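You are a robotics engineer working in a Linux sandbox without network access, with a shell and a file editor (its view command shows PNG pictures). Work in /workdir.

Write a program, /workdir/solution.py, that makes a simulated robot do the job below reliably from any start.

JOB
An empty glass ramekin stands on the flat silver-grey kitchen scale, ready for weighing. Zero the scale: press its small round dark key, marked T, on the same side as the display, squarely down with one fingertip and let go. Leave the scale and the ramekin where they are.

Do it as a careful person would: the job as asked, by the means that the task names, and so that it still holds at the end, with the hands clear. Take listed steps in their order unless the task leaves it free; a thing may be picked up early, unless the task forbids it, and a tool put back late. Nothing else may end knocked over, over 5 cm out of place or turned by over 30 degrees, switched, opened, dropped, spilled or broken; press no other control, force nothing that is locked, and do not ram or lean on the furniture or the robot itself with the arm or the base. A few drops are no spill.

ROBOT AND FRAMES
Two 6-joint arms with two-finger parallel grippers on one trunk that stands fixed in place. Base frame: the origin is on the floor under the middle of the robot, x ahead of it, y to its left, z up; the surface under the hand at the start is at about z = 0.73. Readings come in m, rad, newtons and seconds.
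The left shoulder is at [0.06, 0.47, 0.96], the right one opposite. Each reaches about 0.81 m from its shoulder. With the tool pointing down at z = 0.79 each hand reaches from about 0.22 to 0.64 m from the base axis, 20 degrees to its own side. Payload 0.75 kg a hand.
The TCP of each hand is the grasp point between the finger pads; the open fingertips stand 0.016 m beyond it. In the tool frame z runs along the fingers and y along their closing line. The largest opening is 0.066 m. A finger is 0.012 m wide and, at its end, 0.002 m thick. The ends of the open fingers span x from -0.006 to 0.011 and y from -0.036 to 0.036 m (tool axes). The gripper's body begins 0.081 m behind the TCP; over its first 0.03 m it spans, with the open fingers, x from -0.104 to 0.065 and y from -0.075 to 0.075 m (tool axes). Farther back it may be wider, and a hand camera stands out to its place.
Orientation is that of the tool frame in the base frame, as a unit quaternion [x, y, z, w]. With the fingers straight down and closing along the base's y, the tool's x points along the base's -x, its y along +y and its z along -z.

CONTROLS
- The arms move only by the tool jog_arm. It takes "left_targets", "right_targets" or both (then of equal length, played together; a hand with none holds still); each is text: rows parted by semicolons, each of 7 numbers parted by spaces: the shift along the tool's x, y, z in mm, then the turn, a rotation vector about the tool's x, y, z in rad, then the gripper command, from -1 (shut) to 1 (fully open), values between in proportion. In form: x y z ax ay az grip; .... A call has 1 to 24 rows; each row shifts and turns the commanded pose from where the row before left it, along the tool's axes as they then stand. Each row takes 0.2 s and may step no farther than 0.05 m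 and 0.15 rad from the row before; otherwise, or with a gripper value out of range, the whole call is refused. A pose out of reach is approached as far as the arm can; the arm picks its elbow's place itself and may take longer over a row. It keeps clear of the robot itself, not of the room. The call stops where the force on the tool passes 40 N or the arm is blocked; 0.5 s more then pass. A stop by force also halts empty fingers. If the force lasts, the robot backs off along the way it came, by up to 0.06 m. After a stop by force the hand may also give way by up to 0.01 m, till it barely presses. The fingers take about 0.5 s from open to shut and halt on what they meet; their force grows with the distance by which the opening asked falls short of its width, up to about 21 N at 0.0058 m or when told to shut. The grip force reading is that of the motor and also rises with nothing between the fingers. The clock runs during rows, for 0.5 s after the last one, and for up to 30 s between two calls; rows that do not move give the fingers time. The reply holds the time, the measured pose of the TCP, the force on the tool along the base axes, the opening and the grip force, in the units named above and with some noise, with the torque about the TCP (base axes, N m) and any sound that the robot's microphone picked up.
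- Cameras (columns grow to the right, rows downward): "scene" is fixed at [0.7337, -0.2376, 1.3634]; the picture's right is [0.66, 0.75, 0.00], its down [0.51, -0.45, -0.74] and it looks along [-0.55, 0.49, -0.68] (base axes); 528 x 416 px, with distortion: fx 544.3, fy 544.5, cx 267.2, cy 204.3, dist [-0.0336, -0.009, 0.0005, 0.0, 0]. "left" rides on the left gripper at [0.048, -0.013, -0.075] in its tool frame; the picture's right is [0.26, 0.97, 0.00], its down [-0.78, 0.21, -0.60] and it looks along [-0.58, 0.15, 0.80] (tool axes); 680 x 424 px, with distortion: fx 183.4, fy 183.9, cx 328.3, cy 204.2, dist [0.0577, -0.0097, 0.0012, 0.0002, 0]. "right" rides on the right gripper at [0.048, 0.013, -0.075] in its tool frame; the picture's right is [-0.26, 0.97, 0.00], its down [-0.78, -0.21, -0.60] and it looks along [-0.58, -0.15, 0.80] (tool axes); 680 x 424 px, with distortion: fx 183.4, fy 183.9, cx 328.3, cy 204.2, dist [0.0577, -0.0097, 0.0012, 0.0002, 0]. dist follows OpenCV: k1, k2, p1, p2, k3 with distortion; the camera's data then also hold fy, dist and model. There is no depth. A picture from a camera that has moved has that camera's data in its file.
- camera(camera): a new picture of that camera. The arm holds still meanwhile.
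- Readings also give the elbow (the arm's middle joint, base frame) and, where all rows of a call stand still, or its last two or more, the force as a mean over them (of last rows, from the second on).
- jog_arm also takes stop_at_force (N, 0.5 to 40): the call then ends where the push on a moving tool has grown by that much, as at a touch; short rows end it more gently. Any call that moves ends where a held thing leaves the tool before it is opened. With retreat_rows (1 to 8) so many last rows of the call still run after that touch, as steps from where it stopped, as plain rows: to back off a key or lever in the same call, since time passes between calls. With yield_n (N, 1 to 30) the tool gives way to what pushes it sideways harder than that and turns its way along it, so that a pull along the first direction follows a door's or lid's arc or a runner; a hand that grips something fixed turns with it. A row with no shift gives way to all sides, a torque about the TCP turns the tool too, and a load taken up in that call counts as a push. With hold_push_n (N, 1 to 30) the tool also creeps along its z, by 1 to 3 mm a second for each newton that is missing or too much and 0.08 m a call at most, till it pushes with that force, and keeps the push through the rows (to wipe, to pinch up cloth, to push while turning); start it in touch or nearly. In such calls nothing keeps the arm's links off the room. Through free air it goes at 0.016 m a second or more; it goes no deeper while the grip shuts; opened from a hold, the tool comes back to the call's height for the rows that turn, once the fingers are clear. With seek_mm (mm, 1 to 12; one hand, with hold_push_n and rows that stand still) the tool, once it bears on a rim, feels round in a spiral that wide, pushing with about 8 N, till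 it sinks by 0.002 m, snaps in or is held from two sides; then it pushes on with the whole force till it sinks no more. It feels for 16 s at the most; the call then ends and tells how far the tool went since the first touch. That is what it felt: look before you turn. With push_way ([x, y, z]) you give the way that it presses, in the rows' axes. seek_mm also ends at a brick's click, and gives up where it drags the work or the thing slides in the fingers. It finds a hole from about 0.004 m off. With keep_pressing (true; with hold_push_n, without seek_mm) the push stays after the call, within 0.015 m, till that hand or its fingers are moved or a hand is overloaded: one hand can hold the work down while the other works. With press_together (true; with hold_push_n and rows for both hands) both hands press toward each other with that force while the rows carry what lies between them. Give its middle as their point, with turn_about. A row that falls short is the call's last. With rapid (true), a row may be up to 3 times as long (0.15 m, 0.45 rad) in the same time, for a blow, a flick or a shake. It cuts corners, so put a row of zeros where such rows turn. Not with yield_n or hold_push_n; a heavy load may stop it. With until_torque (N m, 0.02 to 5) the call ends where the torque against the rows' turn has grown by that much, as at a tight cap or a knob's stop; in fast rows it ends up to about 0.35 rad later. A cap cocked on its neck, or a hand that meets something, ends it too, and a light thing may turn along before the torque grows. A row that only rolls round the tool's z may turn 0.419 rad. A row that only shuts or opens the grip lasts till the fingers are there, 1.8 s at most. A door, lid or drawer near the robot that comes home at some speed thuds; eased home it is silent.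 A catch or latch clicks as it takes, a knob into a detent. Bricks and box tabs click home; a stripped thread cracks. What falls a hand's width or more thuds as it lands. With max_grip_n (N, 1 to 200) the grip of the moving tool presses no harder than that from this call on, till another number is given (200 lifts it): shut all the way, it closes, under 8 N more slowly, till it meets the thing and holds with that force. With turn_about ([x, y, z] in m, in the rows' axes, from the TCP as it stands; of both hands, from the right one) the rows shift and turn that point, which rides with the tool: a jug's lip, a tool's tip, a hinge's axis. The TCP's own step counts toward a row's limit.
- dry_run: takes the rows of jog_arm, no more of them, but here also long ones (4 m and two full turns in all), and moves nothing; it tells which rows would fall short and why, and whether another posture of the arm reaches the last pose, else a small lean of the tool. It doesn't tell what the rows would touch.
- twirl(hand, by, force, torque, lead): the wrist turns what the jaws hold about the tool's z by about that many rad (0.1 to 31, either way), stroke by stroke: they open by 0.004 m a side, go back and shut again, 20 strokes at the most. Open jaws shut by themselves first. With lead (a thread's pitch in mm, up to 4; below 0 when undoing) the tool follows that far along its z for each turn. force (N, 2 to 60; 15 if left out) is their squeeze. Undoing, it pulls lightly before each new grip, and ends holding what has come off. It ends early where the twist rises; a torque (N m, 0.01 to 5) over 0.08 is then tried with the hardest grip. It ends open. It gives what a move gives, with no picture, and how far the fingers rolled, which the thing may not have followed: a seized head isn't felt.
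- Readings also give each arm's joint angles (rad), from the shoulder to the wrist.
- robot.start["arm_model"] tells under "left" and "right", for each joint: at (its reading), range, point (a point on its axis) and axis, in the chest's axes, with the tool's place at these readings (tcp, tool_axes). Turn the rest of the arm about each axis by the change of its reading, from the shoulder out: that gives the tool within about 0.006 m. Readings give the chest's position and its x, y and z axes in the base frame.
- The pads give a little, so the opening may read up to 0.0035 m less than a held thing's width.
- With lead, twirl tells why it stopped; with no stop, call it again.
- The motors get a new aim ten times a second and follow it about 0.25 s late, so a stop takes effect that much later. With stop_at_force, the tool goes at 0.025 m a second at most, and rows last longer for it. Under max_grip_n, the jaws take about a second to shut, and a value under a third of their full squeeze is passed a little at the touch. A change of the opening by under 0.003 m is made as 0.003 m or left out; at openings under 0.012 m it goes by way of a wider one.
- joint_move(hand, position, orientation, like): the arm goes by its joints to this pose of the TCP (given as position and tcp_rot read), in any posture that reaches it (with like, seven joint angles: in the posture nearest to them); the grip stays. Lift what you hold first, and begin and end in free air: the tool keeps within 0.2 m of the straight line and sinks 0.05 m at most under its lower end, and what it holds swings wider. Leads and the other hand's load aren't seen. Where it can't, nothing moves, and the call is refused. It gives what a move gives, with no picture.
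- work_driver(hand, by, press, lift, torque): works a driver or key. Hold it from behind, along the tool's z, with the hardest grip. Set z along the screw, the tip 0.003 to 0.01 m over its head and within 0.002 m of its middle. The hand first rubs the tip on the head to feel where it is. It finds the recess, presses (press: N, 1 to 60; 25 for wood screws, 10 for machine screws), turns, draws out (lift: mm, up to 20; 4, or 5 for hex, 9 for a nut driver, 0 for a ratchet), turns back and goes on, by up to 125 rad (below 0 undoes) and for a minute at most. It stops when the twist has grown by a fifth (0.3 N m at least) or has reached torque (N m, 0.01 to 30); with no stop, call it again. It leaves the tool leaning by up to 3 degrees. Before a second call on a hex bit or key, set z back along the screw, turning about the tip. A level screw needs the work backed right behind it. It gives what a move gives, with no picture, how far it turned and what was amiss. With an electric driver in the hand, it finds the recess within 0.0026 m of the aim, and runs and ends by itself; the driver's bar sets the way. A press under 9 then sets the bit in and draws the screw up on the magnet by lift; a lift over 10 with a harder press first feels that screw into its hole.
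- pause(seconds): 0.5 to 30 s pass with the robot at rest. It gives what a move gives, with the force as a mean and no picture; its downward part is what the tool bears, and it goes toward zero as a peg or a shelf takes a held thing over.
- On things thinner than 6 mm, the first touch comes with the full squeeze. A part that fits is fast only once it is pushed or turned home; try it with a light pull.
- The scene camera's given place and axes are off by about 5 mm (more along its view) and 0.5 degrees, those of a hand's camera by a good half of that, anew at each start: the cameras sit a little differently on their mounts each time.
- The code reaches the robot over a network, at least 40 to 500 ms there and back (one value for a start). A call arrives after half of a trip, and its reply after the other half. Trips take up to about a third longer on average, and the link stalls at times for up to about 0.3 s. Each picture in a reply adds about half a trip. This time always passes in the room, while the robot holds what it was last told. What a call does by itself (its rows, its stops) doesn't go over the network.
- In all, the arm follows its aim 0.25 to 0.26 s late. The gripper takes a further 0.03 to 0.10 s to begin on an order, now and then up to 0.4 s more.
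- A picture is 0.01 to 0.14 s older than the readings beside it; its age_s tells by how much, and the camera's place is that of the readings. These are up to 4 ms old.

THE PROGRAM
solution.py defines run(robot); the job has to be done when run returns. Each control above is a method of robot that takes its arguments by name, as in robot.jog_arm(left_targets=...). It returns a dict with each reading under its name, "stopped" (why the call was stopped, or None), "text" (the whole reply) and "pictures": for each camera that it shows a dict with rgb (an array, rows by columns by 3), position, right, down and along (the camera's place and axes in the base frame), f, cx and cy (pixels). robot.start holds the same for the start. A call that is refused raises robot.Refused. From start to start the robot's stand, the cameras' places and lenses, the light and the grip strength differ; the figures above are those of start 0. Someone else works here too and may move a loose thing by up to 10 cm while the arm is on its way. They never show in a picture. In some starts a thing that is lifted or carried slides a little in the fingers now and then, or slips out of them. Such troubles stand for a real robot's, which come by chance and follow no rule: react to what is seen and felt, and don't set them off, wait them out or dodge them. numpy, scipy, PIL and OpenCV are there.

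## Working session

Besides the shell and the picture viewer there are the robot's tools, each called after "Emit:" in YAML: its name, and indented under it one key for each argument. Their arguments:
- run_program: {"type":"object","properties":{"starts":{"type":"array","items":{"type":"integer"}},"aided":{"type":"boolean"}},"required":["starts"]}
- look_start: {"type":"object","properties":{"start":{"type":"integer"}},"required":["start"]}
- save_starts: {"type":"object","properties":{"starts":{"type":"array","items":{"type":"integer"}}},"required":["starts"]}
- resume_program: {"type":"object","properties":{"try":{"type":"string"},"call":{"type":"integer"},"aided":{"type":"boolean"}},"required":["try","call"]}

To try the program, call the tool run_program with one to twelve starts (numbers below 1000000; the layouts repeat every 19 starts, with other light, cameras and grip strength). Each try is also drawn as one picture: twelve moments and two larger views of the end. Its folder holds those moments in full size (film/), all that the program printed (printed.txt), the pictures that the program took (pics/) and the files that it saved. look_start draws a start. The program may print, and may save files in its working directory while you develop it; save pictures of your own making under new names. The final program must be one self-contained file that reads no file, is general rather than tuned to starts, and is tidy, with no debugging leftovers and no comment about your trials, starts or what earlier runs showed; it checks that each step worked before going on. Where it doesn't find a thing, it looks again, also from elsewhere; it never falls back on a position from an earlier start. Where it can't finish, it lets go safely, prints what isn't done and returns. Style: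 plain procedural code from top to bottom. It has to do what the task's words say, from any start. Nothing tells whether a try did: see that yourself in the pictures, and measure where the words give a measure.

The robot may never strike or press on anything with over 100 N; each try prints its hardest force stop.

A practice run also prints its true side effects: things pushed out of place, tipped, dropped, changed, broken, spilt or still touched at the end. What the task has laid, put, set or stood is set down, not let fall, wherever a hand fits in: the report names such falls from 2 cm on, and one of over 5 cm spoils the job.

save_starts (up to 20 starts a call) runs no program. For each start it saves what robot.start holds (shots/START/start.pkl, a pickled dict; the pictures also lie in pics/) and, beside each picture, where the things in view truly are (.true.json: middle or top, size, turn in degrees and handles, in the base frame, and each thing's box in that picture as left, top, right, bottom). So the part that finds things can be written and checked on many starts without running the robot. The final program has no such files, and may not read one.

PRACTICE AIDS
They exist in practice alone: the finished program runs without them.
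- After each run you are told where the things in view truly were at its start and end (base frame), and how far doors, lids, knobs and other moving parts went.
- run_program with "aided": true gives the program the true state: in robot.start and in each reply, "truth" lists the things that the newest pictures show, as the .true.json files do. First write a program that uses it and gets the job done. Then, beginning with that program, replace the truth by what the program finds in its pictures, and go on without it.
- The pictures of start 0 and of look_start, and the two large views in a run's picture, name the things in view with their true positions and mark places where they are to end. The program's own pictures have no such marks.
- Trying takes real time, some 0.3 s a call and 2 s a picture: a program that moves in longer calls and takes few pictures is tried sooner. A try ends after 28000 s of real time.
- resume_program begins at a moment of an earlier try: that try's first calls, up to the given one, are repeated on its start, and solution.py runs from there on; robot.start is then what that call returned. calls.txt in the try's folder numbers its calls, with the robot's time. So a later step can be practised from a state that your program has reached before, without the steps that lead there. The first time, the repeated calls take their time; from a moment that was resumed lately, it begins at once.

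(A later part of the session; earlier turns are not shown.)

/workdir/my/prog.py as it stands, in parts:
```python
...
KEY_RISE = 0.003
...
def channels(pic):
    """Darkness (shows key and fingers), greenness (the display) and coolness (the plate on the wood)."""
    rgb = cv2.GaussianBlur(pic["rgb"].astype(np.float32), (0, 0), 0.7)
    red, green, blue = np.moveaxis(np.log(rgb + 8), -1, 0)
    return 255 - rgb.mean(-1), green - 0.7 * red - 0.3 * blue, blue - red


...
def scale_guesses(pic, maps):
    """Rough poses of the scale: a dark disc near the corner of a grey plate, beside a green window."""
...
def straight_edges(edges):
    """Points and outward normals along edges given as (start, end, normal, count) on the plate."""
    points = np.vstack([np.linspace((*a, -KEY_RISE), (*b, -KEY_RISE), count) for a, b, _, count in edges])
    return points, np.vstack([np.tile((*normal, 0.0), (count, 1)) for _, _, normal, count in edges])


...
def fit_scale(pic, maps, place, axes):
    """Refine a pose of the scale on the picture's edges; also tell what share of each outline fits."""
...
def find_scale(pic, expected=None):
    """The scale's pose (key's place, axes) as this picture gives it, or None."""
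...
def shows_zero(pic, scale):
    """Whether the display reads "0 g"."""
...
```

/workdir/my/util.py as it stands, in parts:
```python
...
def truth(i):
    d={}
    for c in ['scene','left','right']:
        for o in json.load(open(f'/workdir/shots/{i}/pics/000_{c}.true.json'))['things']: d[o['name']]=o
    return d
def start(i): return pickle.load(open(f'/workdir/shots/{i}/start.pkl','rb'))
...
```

```bash
cd /workdir && cat my/prog.py && echo ------- && cat my/dev.py
```

```text
"""Zero the kitchen scale: press its T key with one fingertip, then check that the display reads 0 g.

The gripper stays open: one finger presses the key while the other hangs free beside the scale.
The arm's readings are only roughly true, so the fingertip is steered by the hand camera, which
sees the fingertips and the key in the same picture.
"""
import cv2
import numpy as np
from scipy.optimize import least_squares
from scipy.spatial.transform import Rotation

UP = np.array([0.0, 0.0, 1.0])
SIDES = {"left": 1, "right": -1}

# The scale, in its own frame: origin on the middle of the key's top, x from the front edge
# to the back, y from the key to the display, z up. Rectangles are (x from, x to, y from, y to).
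KEY_HEIGHT = 0.75
KEY_RADIUS = 0.009
KEY_RISE = 0.003
KEY_TRAVEL = 0.002
DISPLAY = (-0.012, 0.012, 0.025, 0.085)
PLATE = (-0.024, 0.196, -0.030, 0.140)

# The arm.
TIP = np.array([0.0036, 0.034, 0.016])  # end of the open finger on the tool's +y side
TOOL_LENGTH = 0.2                       # from the wrist to the TCP
EASY_REACH, FULL_REACH = 0.565, 0.592   # shoulder to wrist; towards the second, joint friction tells more

# The press. A stance is the pressing finger (its side on the tool's y) and the bearing of the free
# finger from the key; in each, the free finger is off the plate and the camera sees the display.
STANCES = [(-1, bearing) for bearing in range(130, 166, 5)] + [(1, bearing) for bearing in range(245, 266, 5)]
FREE_FINGER_DROP = 0.011                # how far the free fingertip may hang below the pressing one
HOVER = 0.09                            # fingertip over the key while travelling: clears the ramekin
LAST_LOOK = 0.012
AIM_TOLERANCE = 0.0025
OVERTRAVEL = 0.009                      # the soft arm turns this into a push of some newtons
BLOCKED_FORCE = 14.0                    # upward force that friction alone doesn't explain


# ---------------------------------------------------------------- geometry and pictures

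def unit(vectors):
    return vectors / np.linalg.norm(vectors, axis=-1, keepdims=True)


def turned(rotation_vector):
    return Rotation.from_rotvec(rotation_vector).as_matrix()


def turn_between(axes, other_axes):
    """The rotation vector, in the first axes, that leads to the other ones."""
    return Rotation.from_matrix(axes.T @ other_axes).as_rotvec()


def grid(xs, ys, z=0.0):
    x, y = np.meshgrid(xs, ys, indexing="ij")
    return np.stack([x, y, np.full(x.shape, z)], -1)


def project(pic, points):
    """Pixels of base-frame points; those outside the lens's field land far off the picture."""
    local = (points - pic["position"]) @ np.array([pic["right"], pic["down"], pic["along"]]).T
    depth = np.maximum(local[..., 2], 1e-6)
    x, y = local[..., 0] / depth, local[..., 1] / depth
    r2 = x * x + y * y
    k1, k2, p1, p2, k3 = pic["dist"]
    gain = 1 + r2 * (k1 + r2 * (k2 + r2 * k3))
    u = (x * gain + 2 * p1 * x * y + p2 * (r2 + 2 * x * x)) * pic["f"] + pic["cx"]
    v = (y * gain + p1 * (r2 + 2 * y * y) + 2 * p2 * x * y) * pic["fy"] + pic["cy"]
    in_field = np.sqrt(r2) * pic["f"] < 0.55 * np.hypot(*pic["rgb"].shape[:2])
    return np.where(in_field[..., None], np.stack([u, v], -1), -1000.0)


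def sample(image, pixels):
    """Values of a float image at an array of pixels; NaN outside it."""
    flat = pixels.astype(np.float32).reshape(-1, pixels.shape[-2], 2)
    return cv2.remap(image, flat, None, cv2.INTER_LINEAR, borderValue=np.nan).reshape(pixels.shape[:-1])


def channels(pic):
    """Darkness (shows key and fingers), greenness (the display) and coolness (the plate on the wood)."""
    rgb = cv2.GaussianBlur(pic["rgb"].astype(np.float32), (0, 0), 0.7)
    red, green, blue = np.moveaxis(np.log(rgb + 8), -1, 0)
    return 255 - rgb.mean(-1), green - 0.7 * red - 0.3 * blue, blue - red


def log_brightness(darkness):
    return np.log(263 - darkness)


def edge_offsets(image, pixels, normals, reach):
    """Along each normal: how many pixels off the image falls most steeply, and by how much."""
    steps = np.arange(-reach - 1.0, reach + 1.01, 0.25)
    profiles = sample(image, pixels[:, None] + steps[:, None] * normals[:, None])
    falls, steps = profiles[:, :-8] - profiles[:, 8:], steps[4:-4]
    falls[np.isnan(falls).any(1)] = 0
    heights = falls.max(1)
    near_peak = np.abs(steps - steps[falls.argmax(1)][:, None]) <= 2
    weights = np.maximum(falls - 0.6 * heights[:, None], 0) * near_peak
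    return (weights * steps).sum(1) / np.maximum(weights.sum(1), 1e-9), heights


# ---------------------------------------------------------------- finding the scale

def dark_discs(pic, darkness):
    """Places at the key's height where the picture shows a key-sized dark spot, with its contrast."""
    cell = 0.0015
    table = grid(np.arange(0.15, 0.85, cell), np.arange(-0.5, 0.5, cell), KEY_HEIGHT)
    top_view = np.nan_to_num(sample(log_brightness(darkness), project(pic, table)))
    inside = cv2.GaussianBlur(top_view, (0, 0), 0.004 / cell)
    smooth = cv2.GaussianBlur(top_view, (0, 0), 1.0)
    angles = np.arange(12) * np.pi / 6
    ring = np.rint(1.55 * KEY_RADIUS / cell * np.column_stack([np.cos(angles), np.sin(angles)])).astype(int)
    contrast = np.sort([np.roll(smooth, step, (0, 1)) for step in ring], axis=0)[2] - inside
    peaks = (contrast == cv2.dilate(contrast, np.ones((11, 11)))) & (contrast > 0.1)
    return sorted(zip(contrast[peaks], table[peaks]), key=lambda disc: -disc[0])[:60]


def scale_guesses(pic, maps):
    """Rough poses of the scale: a dark disc near the corner of a grey plate, beside a green window."""
    window = grid([-0.007, 0.0, 0.007], np.linspace(0.032, 0.078, 10)).reshape(-1, 3)
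    plate = grid([0.021, 0.028], np.linspace(-0.015, 0.11, 15)).reshape(-1, 3)
    table = np.vstack([grid([-0.042], np.linspace(-0.02, 0.11, 18))[0],
                       grid(np.linspace(-0.02, 0.06, 12), [-0.046])[:, 0]])
    headings = turned(np.radians(np.arange(0, 360, 5))[:, None] * UP)
    patterns = np.einsum("hij,gpj->ghpi", headings, np.stack([window, plate, table]))
    smooth = [cv2.GaussianBlur(image, (0, 0), 1.0) for image in maps[1:]]
    guesses = []
    for contrast, place in dark_discs(pic, maps[0]):
        pixels = project(pic, place + patterns)
        green, cool = (np.ma.masked_invalid(sample(image, pixels)) for image in smooth)
        lit = (green[0].mean(-1) - green[1].mean(-1)).filled(0)
        cooler = (cool[:2].mean((0, 2)) - cool[2].mean(-1)).filled(0)
        tint = (np.abs(cool[:2]).mean((0, 2)) + 3 * np.abs(green[1]).mean(-1)).filled(1)
        scores = (min(contrast / 0.3, 1) + np.clip(lit / 0.06, -1, 1.5) + np.clip(cooler / 0.25, -1, 2)
                  - np.maximum(tint - 0.2, 0) / 0.15)
        guesses.append((scores.max(), place, headings[scores.argmax()]))
    guesses.sort(key=lambda guess: -guess[0])
    return [(place, axes) for _, place, axes in guesses[:5]]


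def straight_edges(edges):
    """Points and outward normals along edges given as (start, end, normal, count) on the plate."""
    points = np.vstack([np.linspace((*a, -KEY_RISE), (*b, -KEY_RISE), count) for a, b, _, count in edges])
    return points, np.vstack([np.tile((*normal, 0.0), (count, 1)) for _, _, normal, count in edges])


def scale_outlines(eye):
    """Points and outward normals of the key, the display and the plate as seen from eye (scale frame)."""
    angles = np.arange(36) * np.pi / 18
    outward = np.column_stack([np.cos(angles), np.sin(angles), np.zeros(36)])
    rim = KEY_RADIUS * outward
    rim[((eye - rim) * outward).sum(1) > 0, 2] = -KEY_RISE
    x0, x1, y0, y1 = DISPLAY
    inset = 0.003
    display = straight_edges([((x0, y0 + inset), (x0, y1 - inset), (-1, 0), 16),
                              ((x1, y0 + inset), (x1, y1 - inset), (1, 0), 16),
                              ((x0 + inset, y0), (x1 - inset, y0), (0, -1), 8),
                              ((x0 + inset, y1), (x1 - inset, y1), (0, 1), 8)])
    x0, _, y0, y1 = PLATE
    inset = 0.025
    plate = straight_edges([((x0, y0 + inset), (x0, y1 - inset), (-1, 0), 20),
                            ((x0 + inset, y0), (0.07, y0), (0, -1), 12),
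                            ((x0 + inset, y1), (0.07, y1), (0, 1), 12)])
    return (rim, outward), display, plate


def match_outline(pic, image, points, outward, reach):
    """Picture edges within reach (m) of an outline (base frame): their pixels, normals and heights."""
    pixels = project(pic, points)
    along = project(pic, points + 0.001 * np.cross(UP, outward)) - pixels
    normals = unit(along[:, ::-1] * [1, -1] + 1e-9)
    pixels_per_mm = ((project(pic, points + 0.001 * outward) - pixels) * normals).sum(1)
    normals *= np.sign(pixels_per_mm)[:, None]
    span = np.clip(np.ceil(1000 * reach * np.median(np.abs(pixels_per_mm))), 2, 14)
    offsets, heights = edge_offsets(image, pixels, normals, span)
    return pixels + offsets[:, None] * normals, normals, heights


def fit_scale(pic, maps, place, axes):
    """Refine a pose of the scale on the picture's edges; also tell what share of each outline fits."""
    least_heights, trust = np.array([10.0, 0.012, 0.05]), np.array([1.0, 1.0, 0.5])
    for reach in (0.008, 0.005, 0.003, 0.002, 0.002):
        outlines = scale_outlines(axes.T @ (pic["position"] - place))
        matches = [match_outline(pic, image, place + points @ axes.T, outward @ axes.T, reach)
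                   for image, (points, outward) in zip(maps, outlines)]
        targets, normals, heights = (np.concatenate(column) for column in zip(*matches))
        points = np.vstack([points for points, _ in outlines])
        parts = np.repeat([0, 1, 2], [len(points) for points, _ in outlines])
        seen = heights > least_heights[parts]

        def misses(change):
            new_place, new_axes = place + change[:3], turned(change[3:]) @ axes
            edges = ((project(pic, new_place + points @ new_axes.T) - targets) * normals).sum(1) * seen
            return np.concatenate([edges, new_axes[:2, 2] / 0.05, [(new_place[2] - KEY_HEIGHT) / 0.01]])

        for _ in range(5):
            miss = misses(np.zeros(6))
            slope = np.column_stack([(misses(1e-5 * step) - miss) / 1e-5 for step in np.eye(6)])
            weights = np.append(trust[parts] / (1 + (miss[:-3] / (400 * reach)) ** 2), np.ones(3))
            change = -np.linalg.solve(slope.T @ (weights[:, None] * slope) + np.eye(6), slope.T @ (weights * miss))
            place, axes = place + change[:3], turned(change[3:]) @ axes
    fits = seen & (np.abs(misses(np.zeros(6))[:-3]) < 1.2)
    return place, axes, np.array([fits[parts == part].mean() for part in range(3)])


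def find_scale(pic, expected=None):
    """The scale's pose (key's place, axes) as this picture gives it, or None."""
    maps = channels(pic)
    fits = [fit_scale(pic, maps, *expected)] if expected else []
    if not fits or fits[0][2].sum() < 2.2:
        fits += [fit_scale(pic, maps, *guess) for guess in scale_guesses(pic, maps)]
    fits = [fit for fit in fits if fit[2][0] > 0.5 and fit[2][1] > 0.25 and fit[2].sum() > 1.8]
    return max(fits, key=lambda fit: fit[2].sum())[:2] if fits else None


def shows_zero(pic, scale):
    """Whether the display reads "0 g"."""
    place, axes = scale
    cell, spare = 0.0005, 3
    x0, x1, y0, y1 = DISPLAY
    window = grid(np.arange(x1, x0, -cell), np.arange(y1, y0, -cell), -KEY_RISE)
    grey = sample(pic["rgb"].astype(np.float32).mean(-1), project(pic, place + window @ axes.T))
    if np.isnan(grey).any():
        return False
    ink = 1 - grey / np.maximum(cv2.morphologyEx(grey, cv2.MORPH_CLOSE, np.ones((15, 15))), 1)
    text = np.zeros_like(ink)
    cv2.ellipse(text, (40, 21), (8, 12), 0, 0, 360, 1, 4)
    cv2.ellipse(text, (76, 23), (8, 9), 0, 0, 360, 1, 4)
    cv2.polylines(text, [np.array([(85, 13), (85, 35), (82, 40), (74, 41), (69, 37)])], False, 1, 4)
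    text = cv2.GaussianBlur(text, (0, 0), 1.5)[spare:-spare, spare:-spare]
    return cv2.matchTemplate(ink, text, cv2.TM_CCOEFF_NORMED).max() > 0.7


# ---------------------------------------------------------------- finding the fingertips

def finger_outline(finger, beside_camera):
    """Corners of a fingertip's silhouette in the tool frame."""
    if beside_camera:
        first, last = (0.0117, 0.0379, 0.004), (-0.0029, 0.033, 0.004)
    else:
        first, last = (0.0102, 0.0414, 0.004), (-0.0027, 0.032, 0.004)
    return np.array([first, (0.0088, 0.033, 0.016), (-0.0016, 0.033, 0.016), last]) * [1, finger, 1]


def find_fingers(pic, position, axes):
    """How far the fingers appear from their nominal place (tool frame) to this hand's camera, or None."""
    darkness = channels(pic)[0]
    brightness = log_brightness(darkness)
    camera_side = np.sign((pic["position"] - position) @ axes[:, 1])
    shifts = grid(np.arange(-30, 31), np.arange(-30, 31))[..., :2].reshape(-1, 1, 2)
    matches = []
    for finger in (-1, 1):
        corners = finger_outline(finger, finger == camera_side)
        points = np.vstack([np.linspace(a, b, 14)[2:-2] for a, b in zip(corners, corners[1:])])
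        sides = np.diff(project(pic, position + corners @ axes.T), axis=0)
        outward = np.repeat(-finger * unit(sides[:, ::-1] * [1, -1]), 10, axis=0)
        pixels = project(pic, position + points @ axes.T) + shifts
        contrast = sample(brightness, pixels + 2 * outward) - sample(brightness, pixels - 2 * outward)
        scores = np.clip(contrast, -0.3, 0.8).mean(1)
        if not scores.max() > 0.55:
            return None
        pixels = pixels[scores.argmax()]
        offsets, _ = edge_offsets(darkness, pixels, outward, 3)
        matches.append((points, pixels + offsets[:, None] * outward, outward))
    points, targets, normals = (np.vstack(column) for column in zip(*matches))

    def misses(shift):
        return ((project(pic, position + (points + shift) @ axes.T) - targets) * normals).sum(1)

    fit = least_squares(misses, np.zeros(3), loss="soft_l1", f_scale=0.5, x_scale=0.001)
    return fit.x if np.median(np.abs(fit.fun)) < 0.7 else None


# ---------------------------------------------------------------- moving an arm

def read_pose(reading, hand):
    return np.array(reading[hand + "_position"]), Rotation.from_quat(reading[hand + "_tcp_rot"]).as_matrix()


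def describe_arm(start, hand):
    """What the program keeps track of for one arm. "aim" is the commanded pose, "pose" the read one."""
    shoulder = start["chest position"] + np.array(start["arm_model"][hand]["point"][1]) @ start["chest axes"]
    pose = read_pose(start, hand)
    return {"hand": hand, "shoulder": shoulder, "aim": pose, "pose": pose, "push": 0.0,
            "finger": -1, "finger_shifts": [], "levelling": np.eye(3)}


def tip_of(arm):
    return TIP * [1, arm["finger"], 1]


def follow(robot, arm, poses):
    """Command the hand through poses, fingers open. Returns whether it went all the way."""
    rows = []
    for (position, axes), (next_position, next_axes) in zip([arm["aim"]] + poses, poses):
        row = [*(1000 * axes.T @ (next_position - position)), *turn_between(axes, next_axes), 1]
        rows.append(" ".join(f"{value:.6f}" for value in row))
    reply = robot.jog_arm(**{arm["hand"] + "_targets": "; ".join(rows)})
    arm["pose"], arm["push"] = read_pose(reply, arm["hand"]), reply[arm["hand"] + "_force"][2]
    arm["aim"] = arm["pose"] if reply["stopped"] else poses[-1]
    return not reply["stopped"]


def travel(robot, arm, goal):
    """Go straight to a pose. Returns whether the hand got there."""
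    position, axes = arm["aim"]
    shift, turn = goal[0] - position, turn_between(axes, goal[1])
    count = int(np.clip(np.ceil(max(np.linalg.norm(shift) / 0.03, np.linalg.norm(turn) / 0.12)), 2, 23))
    poses = [(position + share * shift, axes @ turned(share * turn)) for share in np.arange(1, count + 1) / count]
    return follow(robot, arm, poses + poses[-1:]) and np.linalg.norm(arm["pose"][0] - goal[0]) < 0.05


def swing(arm, pose, shift, count, rigid=False):
    """Poses that carry the fingertip through shift by waist, shoulder and wrist alone.

    Sparing the elbow keeps small steps true: near full stretch, its friction would turn a small step
    sideways into a large one up or down. With rigid, the wrist stays as it is, too.
    """
    shoulder, poses = arm["shoulder"], []
    position, axes = pose
    for _ in range(count):
        wrist, tip = position - TOOL_LENGTH * axes[:, 2], position + axes @ tip_of(arm)
        hinge = unit(np.cross(UP, wrist - shoulder))
        effects = np.column_stack([np.cross(UP, tip - shoulder), np.cross(hinge, wrist - shoulder),
                                   np.cross(hinge, tip - wrist)])
        waist, dip, pitch = np.linalg.solve(effects, shift / count)
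        wrist = shoulder + turned(waist * UP) @ turned(dip * hinge) @ (wrist - shoulder)
        axes = turned(waist * UP) @ turned((dip if rigid else pitch) * hinge) @ axes
        position = wrist + TOOL_LENGTH * axes[:, 2]
        poses.append((position, axes))
    return poses


def rise(robot, arm):
    """Lift the fingertip to the hover height; the wrist holds still until it is off what it may touch."""
    height = (arm["aim"][0] + arm["aim"][1] @ tip_of(arm))[2] - KEY_HEIGHT
    if height < HOVER - 0.02:
        poses = swing(arm, arm["aim"], 0.04 * UP, 2, rigid=True)
        follow(robot, arm, poses + swing(arm, poses[-1], max(HOVER - height - 0.025, 0.01) * UP, 3))


def upright_pose(position):
    return np.array(position), np.diag([-1.0, 1.0, -1.0])


def park(robot, arm):
    """Take the hand up and to its own side, clear of the scale and of the other arm."""
    goal = upright_pose(arm["shoulder"] + [0.28, -0.13 * SIDES[arm["hand"]], 0.02])
    if np.linalg.norm(arm["aim"][0] - goal[0]) < 0.01:
        return True
    rise(robot, arm)
    return travel(robot, arm, goal)


# ---------------------------------------------------------------- looking

def picture(robot, camera):
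    return robot.camera(camera=camera)["pictures"][camera]


def note_fingers(arm, pic):
    shift = find_fingers(pic, *arm["pose"])
    if shift is not None:
        arm["finger_shifts"].append(shift)


def locate_scale(robot, arms):
    """A rough pose of the scale from any camera; the hands move aside, then look around, if need be."""
    for camera in ("scene", *SIDES):
        scale = find_scale(picture(robot, camera))
        if scale:
            return scale
    if not all([park(robot, arm) for arm in arms.values()]):
        return None
    scale = find_scale(picture(robot, "scene"))
    if scale:
        return scale
    for hand, arm in arms.items():
        for x, y in ((0.48, 0.2), (0.40, 0.04), (0.54, 0.34), (0.30, 0.12)):
            if not travel(robot, arm, upright_pose([x, y * SIDES[hand], 0.9])):
                break
            scale = find_scale(picture(robot, hand))
            if scale:
                return scale
        park(robot, arm)
    return None


def sight_key(robot, arm, expected):
    """Measure the way from the fingertip to the key in one picture of the hand camera.

    Returns that way and the scale's pose as the picture gives it, or None. The scale stands level,
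    so its apparent tilt is the error of the hand's reading; arm["levelling"] undoes that.
    """
    pic = picture(robot, arm["hand"])
    position, axes = arm["pose"]
    if len(arm["finger_shifts"]) < 3:
        note_fingers(arm, pic)
    scale = find_scale(pic, expected)
    if scale is None or not arm["finger_shifts"]:
        return None
    arm["levelling"] = turned(np.cross(scale[1][:, 2], UP))
    tip = position + axes @ (tip_of(arm) + np.median(arm["finger_shifts"], axis=0))
    return arm["levelling"] @ (scale[0] - tip), scale


# ---------------------------------------------------------------- the job

def best_stance(arm, key, scale_axes):
    """The most upright way for this arm to touch the key: (cost in degrees, finger, pose), or None."""
    outward = unit((key - arm["shoulder"]) * [1, 1, 0])
    heading = np.arctan2(scale_axes[1, 0], scale_axes[0, 0])
    leans = np.arange(0, 40, 0.5)
    leanings = turned(np.radians(leans)[:, None] * np.cross(outward, UP))
    options = []
    for finger, bearing in STANCES:
        closing = -finger * turned((heading + np.radians(bearing)) * UP)[:, 0]
        true_axes = leanings @ np.column_stack([np.cross(UP, closing), closing, -UP])
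        axes = arm["levelling"].T @ true_axes
        positions = key - axes @ (TIP * [1, finger, 1])
        stretch = np.linalg.norm(positions - TOOL_LENGTH * axes[:, :, 2] - arm["shoulder"], axis=1)
        drop = 2 * finger * TIP[1] * true_axes[:, 2, 1]
        costs = (leans + (np.maximum(stretch - EASY_REACH, 0) / 0.0095) ** 2
                 + 0.03 * abs(bearing - (140 if finger < 0 else 250)) + (finger == SIDES[arm["hand"]]))
        for i in np.flatnonzero((stretch < FULL_REACH) & (drop < FREE_FINGER_DROP)):
            options.append((costs[i], finger, (positions[i], axes[i])))
    return min(options, key=lambda option: option[0], default=None)


def hover_over_key(robot, arms, hand, key, scale_axes):
    """Bring a fingertip over the key, with the given hand unless the other one stands much more upright.

    Returns the hand, or None if the key is out of reach or the way is blocked.
    """
    stances = {name: best_stance(arm, key, scale_axes) for name, arm in arms.items()}
    costs = {name: stance[0] + 5 * (name != hand) for name, stance in stances.items() if stance}
    if not costs:
        return None
    hand = min(costs, key=costs.get)
    if not all(park(robot, arm) for name, arm in arms.items() if name != hand):
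        return None
    arm = arms[hand]
    rise(robot, arm)
    _, arm["finger"], touching = stances[hand]
    return hand if travel(robot, arm, swing(arm, touching, HOVER * UP, 6)[-1]) else None


def line_up(robot, arms, hand, scale):
    """Steer a fingertip to just over the key. Returns its arm and the way that is left, or None."""
    key, scale_axes = np.append(scale[0][:2], KEY_HEIGHT), scale[1]
    hand = hover_over_key(robot, arms, hand, key, scale_axes)
    levelled = set()
    for _ in range(16):
        if hand is None:
            return None
        arm = arms[hand]
        sight = sight_key(robot, arm, scale)
        if sight is None:
            return None
        way, scale = sight
        aside, gap = np.linalg.norm(way[:2]), -way[2]
        if hand not in levelled or aside > 0.015:
            levelled.add(hand)
            key = arm["pose"][0] + arm["pose"][1] @ tip_of(arm) + way
            hand = hover_over_key(robot, arms, hand, key, scale[1])
        elif aside < AIM_TOLERANCE and gap < LAST_LOOK + 0.004:
            return arm, way
        else:
            next_gap = max(0.45 * gap, min(gap, LAST_LOOK))
            follow(robot, arm, swing(arm, arm["aim"], way + next_gap * UP, 4))
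            if arm["push"] > BLOCKED_FORCE:
                return None
    return None


def press_key(robot, arm, way):
    """Push straight down on the key and let go."""
    stroke = way - (KEY_TRAVEL + OVERTRAVEL) * UP
    follow(robot, arm, swing(arm, arm["aim"], stroke, 6))
    rise(robot, arm)


def display_is_zero(robot, arm):
    """Give the scale time to settle and read it, from several places in case of glare."""
    for lift in (0.0, 0.04, 0.04):
        if lift:
            follow(robot, arm, swing(arm, arm["aim"], lift * UP, 3))
        arm["pose"] = read_pose(robot.pause(seconds=2.0), arm["hand"])
        for camera in (arm["hand"], "scene"):
            pic = picture(robot, camera)
            scale = find_scale(pic)
            if scale and shows_zero(pic, scale):
                return True
    return False


def zero_scale(robot, arms):
    """Returns None once the scale reads zero, else what went wrong."""
    hand, presses, problem = "left", 0, None
    for _ in range(6):
        scale = locate_scale(robot, arms)
        if scale is None:
            problem = "the scale was not found"
            continue
        lined_up = line_up(robot, arms, hand, scale)
        if lined_up is None:
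            problem = "no fingertip could be brought over the T key"
            for arm in arms.values():
                park(robot, arm)
            continue
        arm, way = lined_up
        hand, presses = arm["hand"], presses + 1
        press_key(robot, arm, way)
        if display_is_zero(robot, arm):
            return None
        problem = "the T key was pressed, but the display was not seen to read 0 g"
        if presses == 3:
            break
    return problem


def run(robot):
    arms = {hand: describe_arm(robot.start, hand) for hand in SIDES}
    for hand, arm in arms.items():
        note_fingers(arm, robot.start["pictures"][hand])
    try:
        problem = zero_scale(robot, arms)
        for arm in arms.values():
            park(robot, arm)
    except robot.Refused as refusal:
        problem = f"a move was refused ({refusal})"
    print(f"Not done: {problem}." if problem else "Done: the scale reads 0 g.")
-------


# ---- development wrapper
import pickle
np.set_printoptions(precision=1,suppress=True,linewidth=200)
_run=run; _sight=sight_key; _zero=shows_zero; _hover=hover_over_key; _press=press_key
LOG=[]
class Spy:
    def __init__(s,r): s.r=r; s.start=r.start; s.Refused=r.Refused; s.last=r.start
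    def __getattr__(s,n):
        def f(**k):
            o=getattr(s.r,n)(**k)
            if 'time_s' in o: s.last=o
            LOG.append((n,k,o,s.last if 'time_s' not in o else None))
            if n=='jog_arm':
                h='left' if 'left_targets' in k else 'right'
                if o['stopped'] or 'stop_at_force' in k and VERBOSE: print(f"   jog {h} t={o['time_s']} F={o[h+'_force']} z={o[h+'_position'][2]} {o['stopped']}")
            return o
        return f
VERBOSE=False
def sight_key(robot,arm,expected):
    s=_sight(robot,arm,expected)
    if s is None: print(' LOST'); return s
    K=arm['pose'][0]+arm['pose'][1]@tip_of(arm)+s[0]
    T=arm['levelling']@arm['pose'][1]
    print(f" {robot.last['time_s']} {arm['hand'][0]} way{s[0]*1000} K{K*1000} rot{np.degrees(Rotation.from_matrix(s[1][1]).as_rotvec())} lean {np.degrees(np.arccos(-T[2,2])):.1f} drop {68*arm['finger']*T[2,1]:.1f}")
    return s
def shows_zero(pic,scale):
    z=_zero(pic,scale); print(' zero?',z,pic['f']); return z
def press_key(robot,arm,way):
    n=len(LOG); before=robot.last; h=arm['hand']; _press(robot,arm,way); o=LOG[n][2]
    print(f" press moved {(np.array(o[h+'_position'])-before[h+'_position'])*1000} Fz {before[h+'_force'][2]}->{o[h+'_force'][2]}")
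def run(robot):
    try: _run(Spy(robot))
    finally: pickle.dump((robot.start,LOG),open('log.pkl','wb'))
```

```bash
cd /workdir && ls && ls my && cat my/util.py my/data.py my/t5.py my/t1.py
```

```text
my
pics
runs
shots
solution.py
start0
a.png
b.png
data.py
dev.py
exp1.py
left.png
prog.py
rect.png
right.png
scenes0.png
scenes1.png
sheet.py
t1.py
t2.py
t3.py
t4.py
t5.py
util.py
vis.py
import numpy as np, cv2, pickle, json
def proj(p,P):
    P=np.asarray(P,float); R=np.array([p['right'],p['down'],p['along']])
    q=(P-np.array(p['position']))@R.T
    x=q[...,0]/q[...,2]; y=q[...,1]/q[...,2]
    k1,k2,p1,p2,k3=p['dist']; r2=x*x+y*y; k=1+k1*r2+k2*r2**2+k3*r2**3
    u=x*k+2*p1*x*y+p2*(r2+2*x*x); v=y*k+p1*(r2+2*y*y)+2*p2*x*y
    return np.stack([u*p['f']+p['cx'],v*p['fy']+p['cy']],-1)
def rect(p,c,z,half=0.12,res=0.0005):
    a=np.arange(-half,half,res)
    Y,X=np.meshgrid(c[1]-a,c[0]-a)
    uv=proj(p,np.stack([X,Y,X*0+z],-1)).astype('f4')
    return cv2.remap(p['rgb'],uv[...,0],uv[...,1],cv2.INTER_CUBIC)
def truth(i):
    d={}
    for c in ['scene','left','right']:
        for o in json.load(open(f'/workdir/shots/{i}/pics/000_{c}.true.json'))['things']: d[o['name']]=o
    return d
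def start(i): return pickle.load(open(f'/workdir/shots/{i}/start.pkl','rb'))
from scipy.spatial.transform import Rotation as Rot
def loadpic(f):
    p=json.load(open(f[:-4]+'.json'))
    for k in ['position','right','down','along','dist']: p[k]=np.array(p[k],float)
    p['rgb']=cv2.imread(f)[...,::-1].copy(); return p
import sys,glob,pickle; sys.path.insert(0,'/workdir/my')
import numpy as np
def pictures(pattern):
    for d in sorted(glob.glob(pattern)):
        try: st,L=pickle.load(open(d+'/log.pkl','rb'))
        except Exception: continue
        paused=False
        for i,(n,k,o,last) in enumerate(L):
            paused|= n=='pause'
            if n=='camera': yield d,i,k['camera'],o['pictures'][k['camera']],last,paused
from data import *
import prog as P
from scipy.optimize import least_squares
from scipy.sparse import lil_matrix
np.set_printoptions(precision=2,suppress=True,linewidth=200)
D=[]
for d,i,c,p,last,paused in pictures('/workdir/runs/006*'):
    if c=='scene': continue
    f=P.find_scale(p)
    if f is None: print('none',d,i); continue
    m=P.channels(p); place,axes=f; eye=axes.T@(p['position']-place)
    O=P.scale_outlines(eye); rec=[]
    for part,(im,(pts,out)) in enumerate(zip(m,O)):
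        t,n,h=P.match_outline(p,im,place+pts@axes.T,out@axes.T,0.002 if part<2 else 0.006)
        ok=h>[20,0.02,0.12][part]
        rec.append((pts[ok],out[ok],t[ok],n[ok]))
    D.append((p,place,axes,rec,eye))
print(len(D)); print(np.array([d[4] for d in D])[::4]*1000)
names='keyr dx0 dx1 dy0 dy1 px0 py0 py1 pz bias0 bias1 bias2'.split()
def res(x,each=False):
    g=x[:12]; R=[];E=[]
    for j,(p,place,axes,rec,eye) in enumerate(D):
        c=x[12+6*j:18+6*j]; pl=place+c[:3]; ax=P.turned(c[3:])@axes
        for part,(pts,out,t,n) in enumerate(rec):
            if part==0: q=pts+out*g[0]
            elif part==1: q=pts+out*np.where(out[:,0]<-.5,g[1],np.where(out[:,0]>.5,g[2],np.where(out[:,1]<0,g[3],g[4])))[:,None]
            else: q=pts+out*np.where(out[:,0]<-.5,g[5],np.where(out[:,1]<0,g[6],g[7]))[:,None]+[0,0,g[8]]
            r=((P.project(p,pl+q@ax.T)-t)*n).sum(1)+g[9+part]*1000
            R.append(r); E.append((j,part,out,r))
    R.append([(g[3]-g[4])/0.00001, g[8]/0.002]); 
    return E if each else np.concatenate(R)
x0=np.zeros(12+6*len(D)); E=res(x0,True); n=sum(len(e[3]) for e in E)+2
S=lil_matrix((n,len(x0))); S[:,:12]=1; k=0
for j,part,out,r in E: S[k:k+len(r),12+6*j:18+6*j]=1; k+=len(r)
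r=least_squares(res,x0,jac_sparsity=S,x_scale=np.r_[np.full(12,1e-3),np.tile([1e-3]*3+[1e-2]*3,len(D))],loss='cauchy',f_scale=0.5,max_nfev=150,tr_options=dict(atol=1e-10,btol=1e-10))
print(dict(zip(names,np.round(r.x[:12]*1000,2))),np.median(abs(r.fun)))
E=res(r.x,True)
for j in range(len(D)):
    c=r.x[12+6*j:18+6*j]
    print(j,(D[j][1]+c[:3])*1000,np.degrees(P.Rotation.from_matrix(P.turned(c[3:])@D[j][2]).as_rotvec()),[round(float(np.median(abs(e[3]))),2) for e in E if e[0]==j], [e[3][e[2][:,1]>.5][::2] for e in E if e[0]==j and e[1]==2])
import sys,time; sys.path.insert(0,'my')
from util import *
import vis
np.set_printoptions(precision=2,suppress=True,linewidth=200)
for i in range(19):
    s=start(i); k=np.array(truth(i)['kitchen scale tare button']['handles'][0])
    for c in ['scene','left','right']:
        p=s['pictures'][c]; t=time.process_time()
        m=vis.channels(p); G=vis.scale_guesses(p,m,4); t1=time.process_time()-t
        F=[vis.fit_scale(p,m,*g) for g in G]
        o=f'{i} {c:5s} {t1:.2f} {time.process_time()-t:.2f}'
        if F:
            j=np.argmax([f[2].sum() for f in F]); f=F[j]
            o+=f' j={j} guess {(G[j][0]-k)*1000} fit {(f[0]-k)*1000} rot {np.degrees(Rot.from_matrix(f[1]).as_rotvec())} q {f[2]} others {np.array([g[2].sum() for g in F])}'
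        print(o)
```

```bash
cd /workdir && ls runs && python - <<'E'
s=open('my/prog.py').read()
s=s.replace('''PLATE = (-0.024, 0.196, -0.030, 0.140)
''','''PLATE = (-0.024, 0.196, -0.030, 0.140)
PLATE_EDGE_DROP = 0.0025
''')
s=s.replace('''def straight_edges(edges):
    """Points and outward normals along edges given as (start, end, normal, count) on the plate."""
    points = np.vstack([np.linspace((*a, -KEY_RISE), (*b, -KEY_RISE), count) for a, b, _, count in edges])''','''def straight_edges(z, edges):
    """Points and outward normals along level edges given as (start, end, normal, count)."""
    points = np.vstack([np.linspace((*a, z), (*b, z), count) for a, b, _, count in edges])''')
s=s.replace('''    display = straight_edges([((x0, y0 + inset), (x0, y1 - inset), (-1, 0), 16),
                              ((x1, y0 + inset), (x1, y1 - inset), (1, 0), 16),
                              ((x0 + inset, y0), (x1 - inset, y0), (0, -1), 8),
                              ((x0 + inset, y1), (x1 - inset, y1), (0, 1), 8)])''','''    display = straight_edges(-KEY_RISE, [
        ((x0, y0 + inset), (x0, y1 - inset), (-1, 0), 16),
        ((x1, y0 + inset), (x1, y1 - inset), (1, 0), 16),
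        ((x0 + inset, y0), (x1 - inset, y0), (0, -1), 8),
        ((x0 + inset, y1), (x1 - inset, y1), (0, 1), 8)])''')
s=s.replace('''    plate = straight_edges([((x0, y0 + inset), (x0, y1 - inset), (-1, 0), 20),
                            ((x0 + inset, y0), (0.07, y0), (0, -1), 12),
                            ((x0 + inset, y1), (0.07, y1), (0, 1), 12)])''','''    plate = straight_edges(-KEY_RISE - PLATE_EDGE_DROP, [
        ((x0, y0 + inset), (x0, y1 - inset), (-1, 0), 20),
        ((x0 + inset, y0), (0.07, y0), (0, -1), 12),
        ((x0 + inset, y1), (0.07, y1), (0, 1), 12)])''')
open('my/prog.py','w').write(s)
E
cat > my/t6.py <<'E'
import sys,time; sys.path.insert(0,'/workdir/my')
from util import *
import prog as P
np.set_printoptions(precision=2,suppress=True,linewidth=200)
def zscore(pic,scale):
    import cv2
    old=cv2.matchTemplate; box=[]
    def mt(*a): r=old(*a); box.append(r.max()); return r
    P.cv2.matchTemplate=mt
    try: P.shows_zero(pic,scale)
    finally: P.cv2.matchTemplate=old
    return box[0] if box else np.nan
if __name__=='__main__':
  for i in range(19):
    s=start(i); k=np.array(truth(i)['kitchen scale tare button']['handles'][0])
    for c in ['scene','left','right']:
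        p=s['pictures'][c]; t=time.process_time()
        m=P.channels(p); G=P.scale_guesses(p,m)
        F=[P.fit_scale(p,m,*g) for g in G]
        f=P.find_scale(p)
        o=f'{i} {c:5s} {time.process_time()-t:.2f} sums {np.array([g[2].sum() for g in F])}'
        if f: o+=f' fit {(f[0]-k)*1000} rot {np.degrees(Rot.from_matrix(f[1]).as_rotvec())} z {zscore(p,f):.2f}'
        print(o)
E
python my/t6.py
```

```text
002_start1
003_start1
004_start1
005_start0
005_start1
005_start2
006_start1
006_start2
006_start3
006_start4
006_start5
006_start6
0 scene 0.38 sums [2.96 0.68 0.43 0.85 0.46] fit [ 7.88 -5.04 -1.2 ] rot [-0.61  0.91  0.77] z 0.20
0 left  0.31 sums [0.59 0.46 0.52 0.89 1.03]
0 right 0.33 sums [2.73 1.56 0.49 0.45 0.84] fit [-2.82  7.34  3.49] rot [ 1.76 -1.19  1.54] z 0.20
1 scene 0.25 sums [2.92 1.03 0.39 0.74] fit [ 6.14 -3.69  1.78] rot [-0.38  1.88  0.25] z 0.20
1 left  0.32 sums [2.73 0.79 1.13 1.35 0.94] fit [17.17 -5.47 15.05] rot [-2.12 -2.09  6.07] z 0.19
1 right 0.35 sums [0.23 0.21 0.81 0.99 0.75]
2 scene 0.29 sums [2.67 1.1  0.44 1.02 0.99] fit [5.56 2.25 2.72] rot [ 0.57 -1.31  0.18] z 0.20
2 left  0.30 sums [2.7  1.25 0.78 0.87 1.3 ] fit [-9.49 -1.81  1.9 ] rot [-0.33 -1.72 -0.11] z 0.17
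2 right 0.32 sums [2.91 0.47 0.94 1.17 0.57] fit [-7.87 -0.37 10.92] rot [ 1.15  1.63 -3.39] z 0.20
3 scene 0.32 sums [2.52 0.94 0.93 0.59 0.78] fit [ 3.35 -3.16  2.76] rot [ 0.39  2.39 -0.09] z 0.23
3 left  0.32 sums [0.43 0.46 0.83 0.34 0.9 ]
3 right 0.32 sums [2.87 1.57 0.77 0.84 1.04] fit [ 0.61 12.24 11.26] rot [ 2.71  0.56 -3.  ] z 0.22
4 scene 0.15 sums [2.58] fit [ 3.72 -3.83 14.24] rot [ 0.79  1.78 -0.16] z 0.25
4 left  0.34 sums [1.53 0.27 0.37 0.39 1.07]
4 right 0.31 sums [1.01 0.85 0.73 0.74 1.04]
5 scene 0.29 sums [2.83 0.66 0.88 0.64 0.62] fit [ 2.26 -2.61  3.96] rot [1.08 1.82 0.57] z 0.20
5 left  0.36 sums [0.98 1.09 0.89 0.83 1.23]
5 right 0.33 sums [2.91 1.03 1.09 1.54 0.89] fit [ 6.55 -4.45  2.58] rot [-1.24 -0.29 -0.18] z 0.22
6 scene 0.38 sums [3.   1.02 1.19 0.84 1.05] fit [-2.13  1.31  5.09] rot [ 0.11 -2.01  0.21] z 0.20
6 left  0.31 sums [2.89 0.55 0.75 1.16 0.5 ] fit [  5.75 -21.49   7.76] rot [-2.79 -3.01  4.42] z 0.19
6 right 0.31 sums [2.94 0.98 0.64 0.46 0.68] fit [6.92 9.71 5.81] rot [ 0.85 -1.11 -3.25] z 0.20
7 scene 0.15 sums [2.48] fit [-6.09 -0.49  0.18] rot [ 0.72  2.45 -0.44] z 0.27
7 left  0.32 sums [0.95 0.66 1.06 1.   1.05]
7 right 0.35 sums [1.55 1.43 1.1  1.18 1.01]
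8 scene 0.21 sums [2.71 1.06] fit [ 7.56 -0.24  5.77] rot [ 0.48  1.71 -0.51] z 0.23
8 left  0.34 sums [0.91 1.01 1.22 1.35 1.31]
8 right 0.34 sums [2.84 0.97 0.78 0.87 0.9 ] fit [  3.7  -27.59   3.  ] rot [-4.86 -0.56 -0.13] z 0.15
9 scene 0.32 sums [2.9  0.88 0.81 0.86 0.77] fit [-6.31  3.82 -0.97] rot [ 1.59  1.7  -1.39] z 0.16
9 left  0.32 sums [0.43 0.47 0.5  0.39 0.63]
9 right 0.40 sums [2.82 0.92 0.88 0.8  0.94] fit [ 2.18 11.27  9.6 ] rot [ 1.32 -1.23  1.39] z 0.22
10 scene 0.31 sums [3.   0.59 0.36 0.67 0.5 ] fit [12.3   1.03 12.2 ] rot [ 0.47  1.61 -0.63] z 0.19
10 left  0.35 sums [0.97 0.88 0.94 0.75 1.13]
10 right 0.36 sums [1.05 1.04 1.02 1.06 1.  ]
11 scene 0.42 sums [3.   0.95 0.88 0.27 1.01] fit [-15.98   2.68  18.75] rot [-0.25 -0.92  0.12] z 0.19
11 left  0.34 sums [1.15 2.47 0.74 0.92 1.25] fit [-9.15 -2.74  1.58] rot [-1.89 -1.01  1.36] z 0.07
11 right 0.37 sums [2.89 1.66 1.09 0.75 0.79] fit [-9.52 -8.45  1.45] rot [-2.13  0.14  4.38] z 0.20
12 scene 0.30 sums [2.37 1.01 0.77 0.72 0.46] fit [-4.63 -6.4   2.14] rot [ 0.55  0.7  -0.07] z 0.03
12 left  0.35 sums [1.3  1.59 0.28 1.17 1.04]
12 right 0.33 sums [1.1  1.69 1.4  0.89 1.27]
13 scene 0.39 sums [3.   0.27 0.96 0.87 0.52] fit [-13.81  -7.25  15.76] rot [-0.48 -0.52 -0.15] z 0.19
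13 left  0.29 sums [2.88 0.66 0.89 1.05 0.64] fit [ 3.2  -0.25 -0.43] rot [-0.58 -1.45  0.83] z 0.20
13 right 0.31 sums [2.84 1.07 0.99 1.21 0.89] fit [  5.95 -17.16  -1.66] rot [-2.03  1.04 -2.62] z 0.21
14 scene 0.37 sums [2.73 1.03 1.22 0.72 1.11] fit [10.8   4.24  4.07] rot [ 1.16  0.19 -0.21] z 0.18
14 left  0.29 sums [0.79 0.7  1.01 0.95 1.04]
14 right 0.32 sums [0.96 1.04 0.62 0.75 0.75]
15 scene 0.39 sums [1.16 2.88 0.74 1.26 0.88] fit [-8.65  6.42  5.03] rot [ 0.68 -1.13  1.36] z 0.18
15 left  0.32 sums [2.89 0.7  0.71 0.89 0.9 ] fit [-2.53 -1.05  9.02] rot [-1.43 -1.68  3.06] z 0.19
15 right 0.35 sums [0.6  1.02 0.2  0.51 0.23]
16 scene 0.29 sums [2.76 0.96 0.58 1.1  0.9 ] fit [ 2.23  4.71 10.1 ] rot [ 1.01  0.32 -0.85] z 0.21
16 left  0.31 sums [0.28 1.19 0.27 0.29 1.04]
16 right 0.31 sums [2.89 0.71 0.74 0.91 1.05] fit [-1.19 -7.43  3.71] rot [-1.47 -0.77  0.27] z 0.21
17 scene 0.35 sums [2.94 1.01 1.08 1.04 0.78] fit [-11.53 -15.8   19.3 ] rot [-0.79 -1.35 -0.85] z 0.21
17 left  0.31 sums [2.98 0.77 0.81 0.55 1.13] fit [ 2.25 -1.33 -1.96] rot [-0.96 -1.53  2.12] z 0.17
17 right 0.30 sums [2.86 1.15 0.85 0.89 0.83] fit [ 12.02 -23.01  -2.02] rot [-2.8  -0.08 -3.86] z 0.20
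18 scene 0.30 sums [2.76 1.04 0.81 0.29 0.8 ] fit [ 0.8  15.96  7.66] rot [ 1.1  -0.29 -0.46] z 0.19
18 left  0.32 sums [2.87 0.65 0.44 1.18 0.41] fit [-8.98 -3.27 16.98] rot [-2.57  1.73  3.93] z 0.19
18 right 0.30 sums [3.   0.98 0.64 0.79 0.53] fit [-13.4  -12.72  -3.59] rot [-1.97 -0.13  3.76] z 0.22
```

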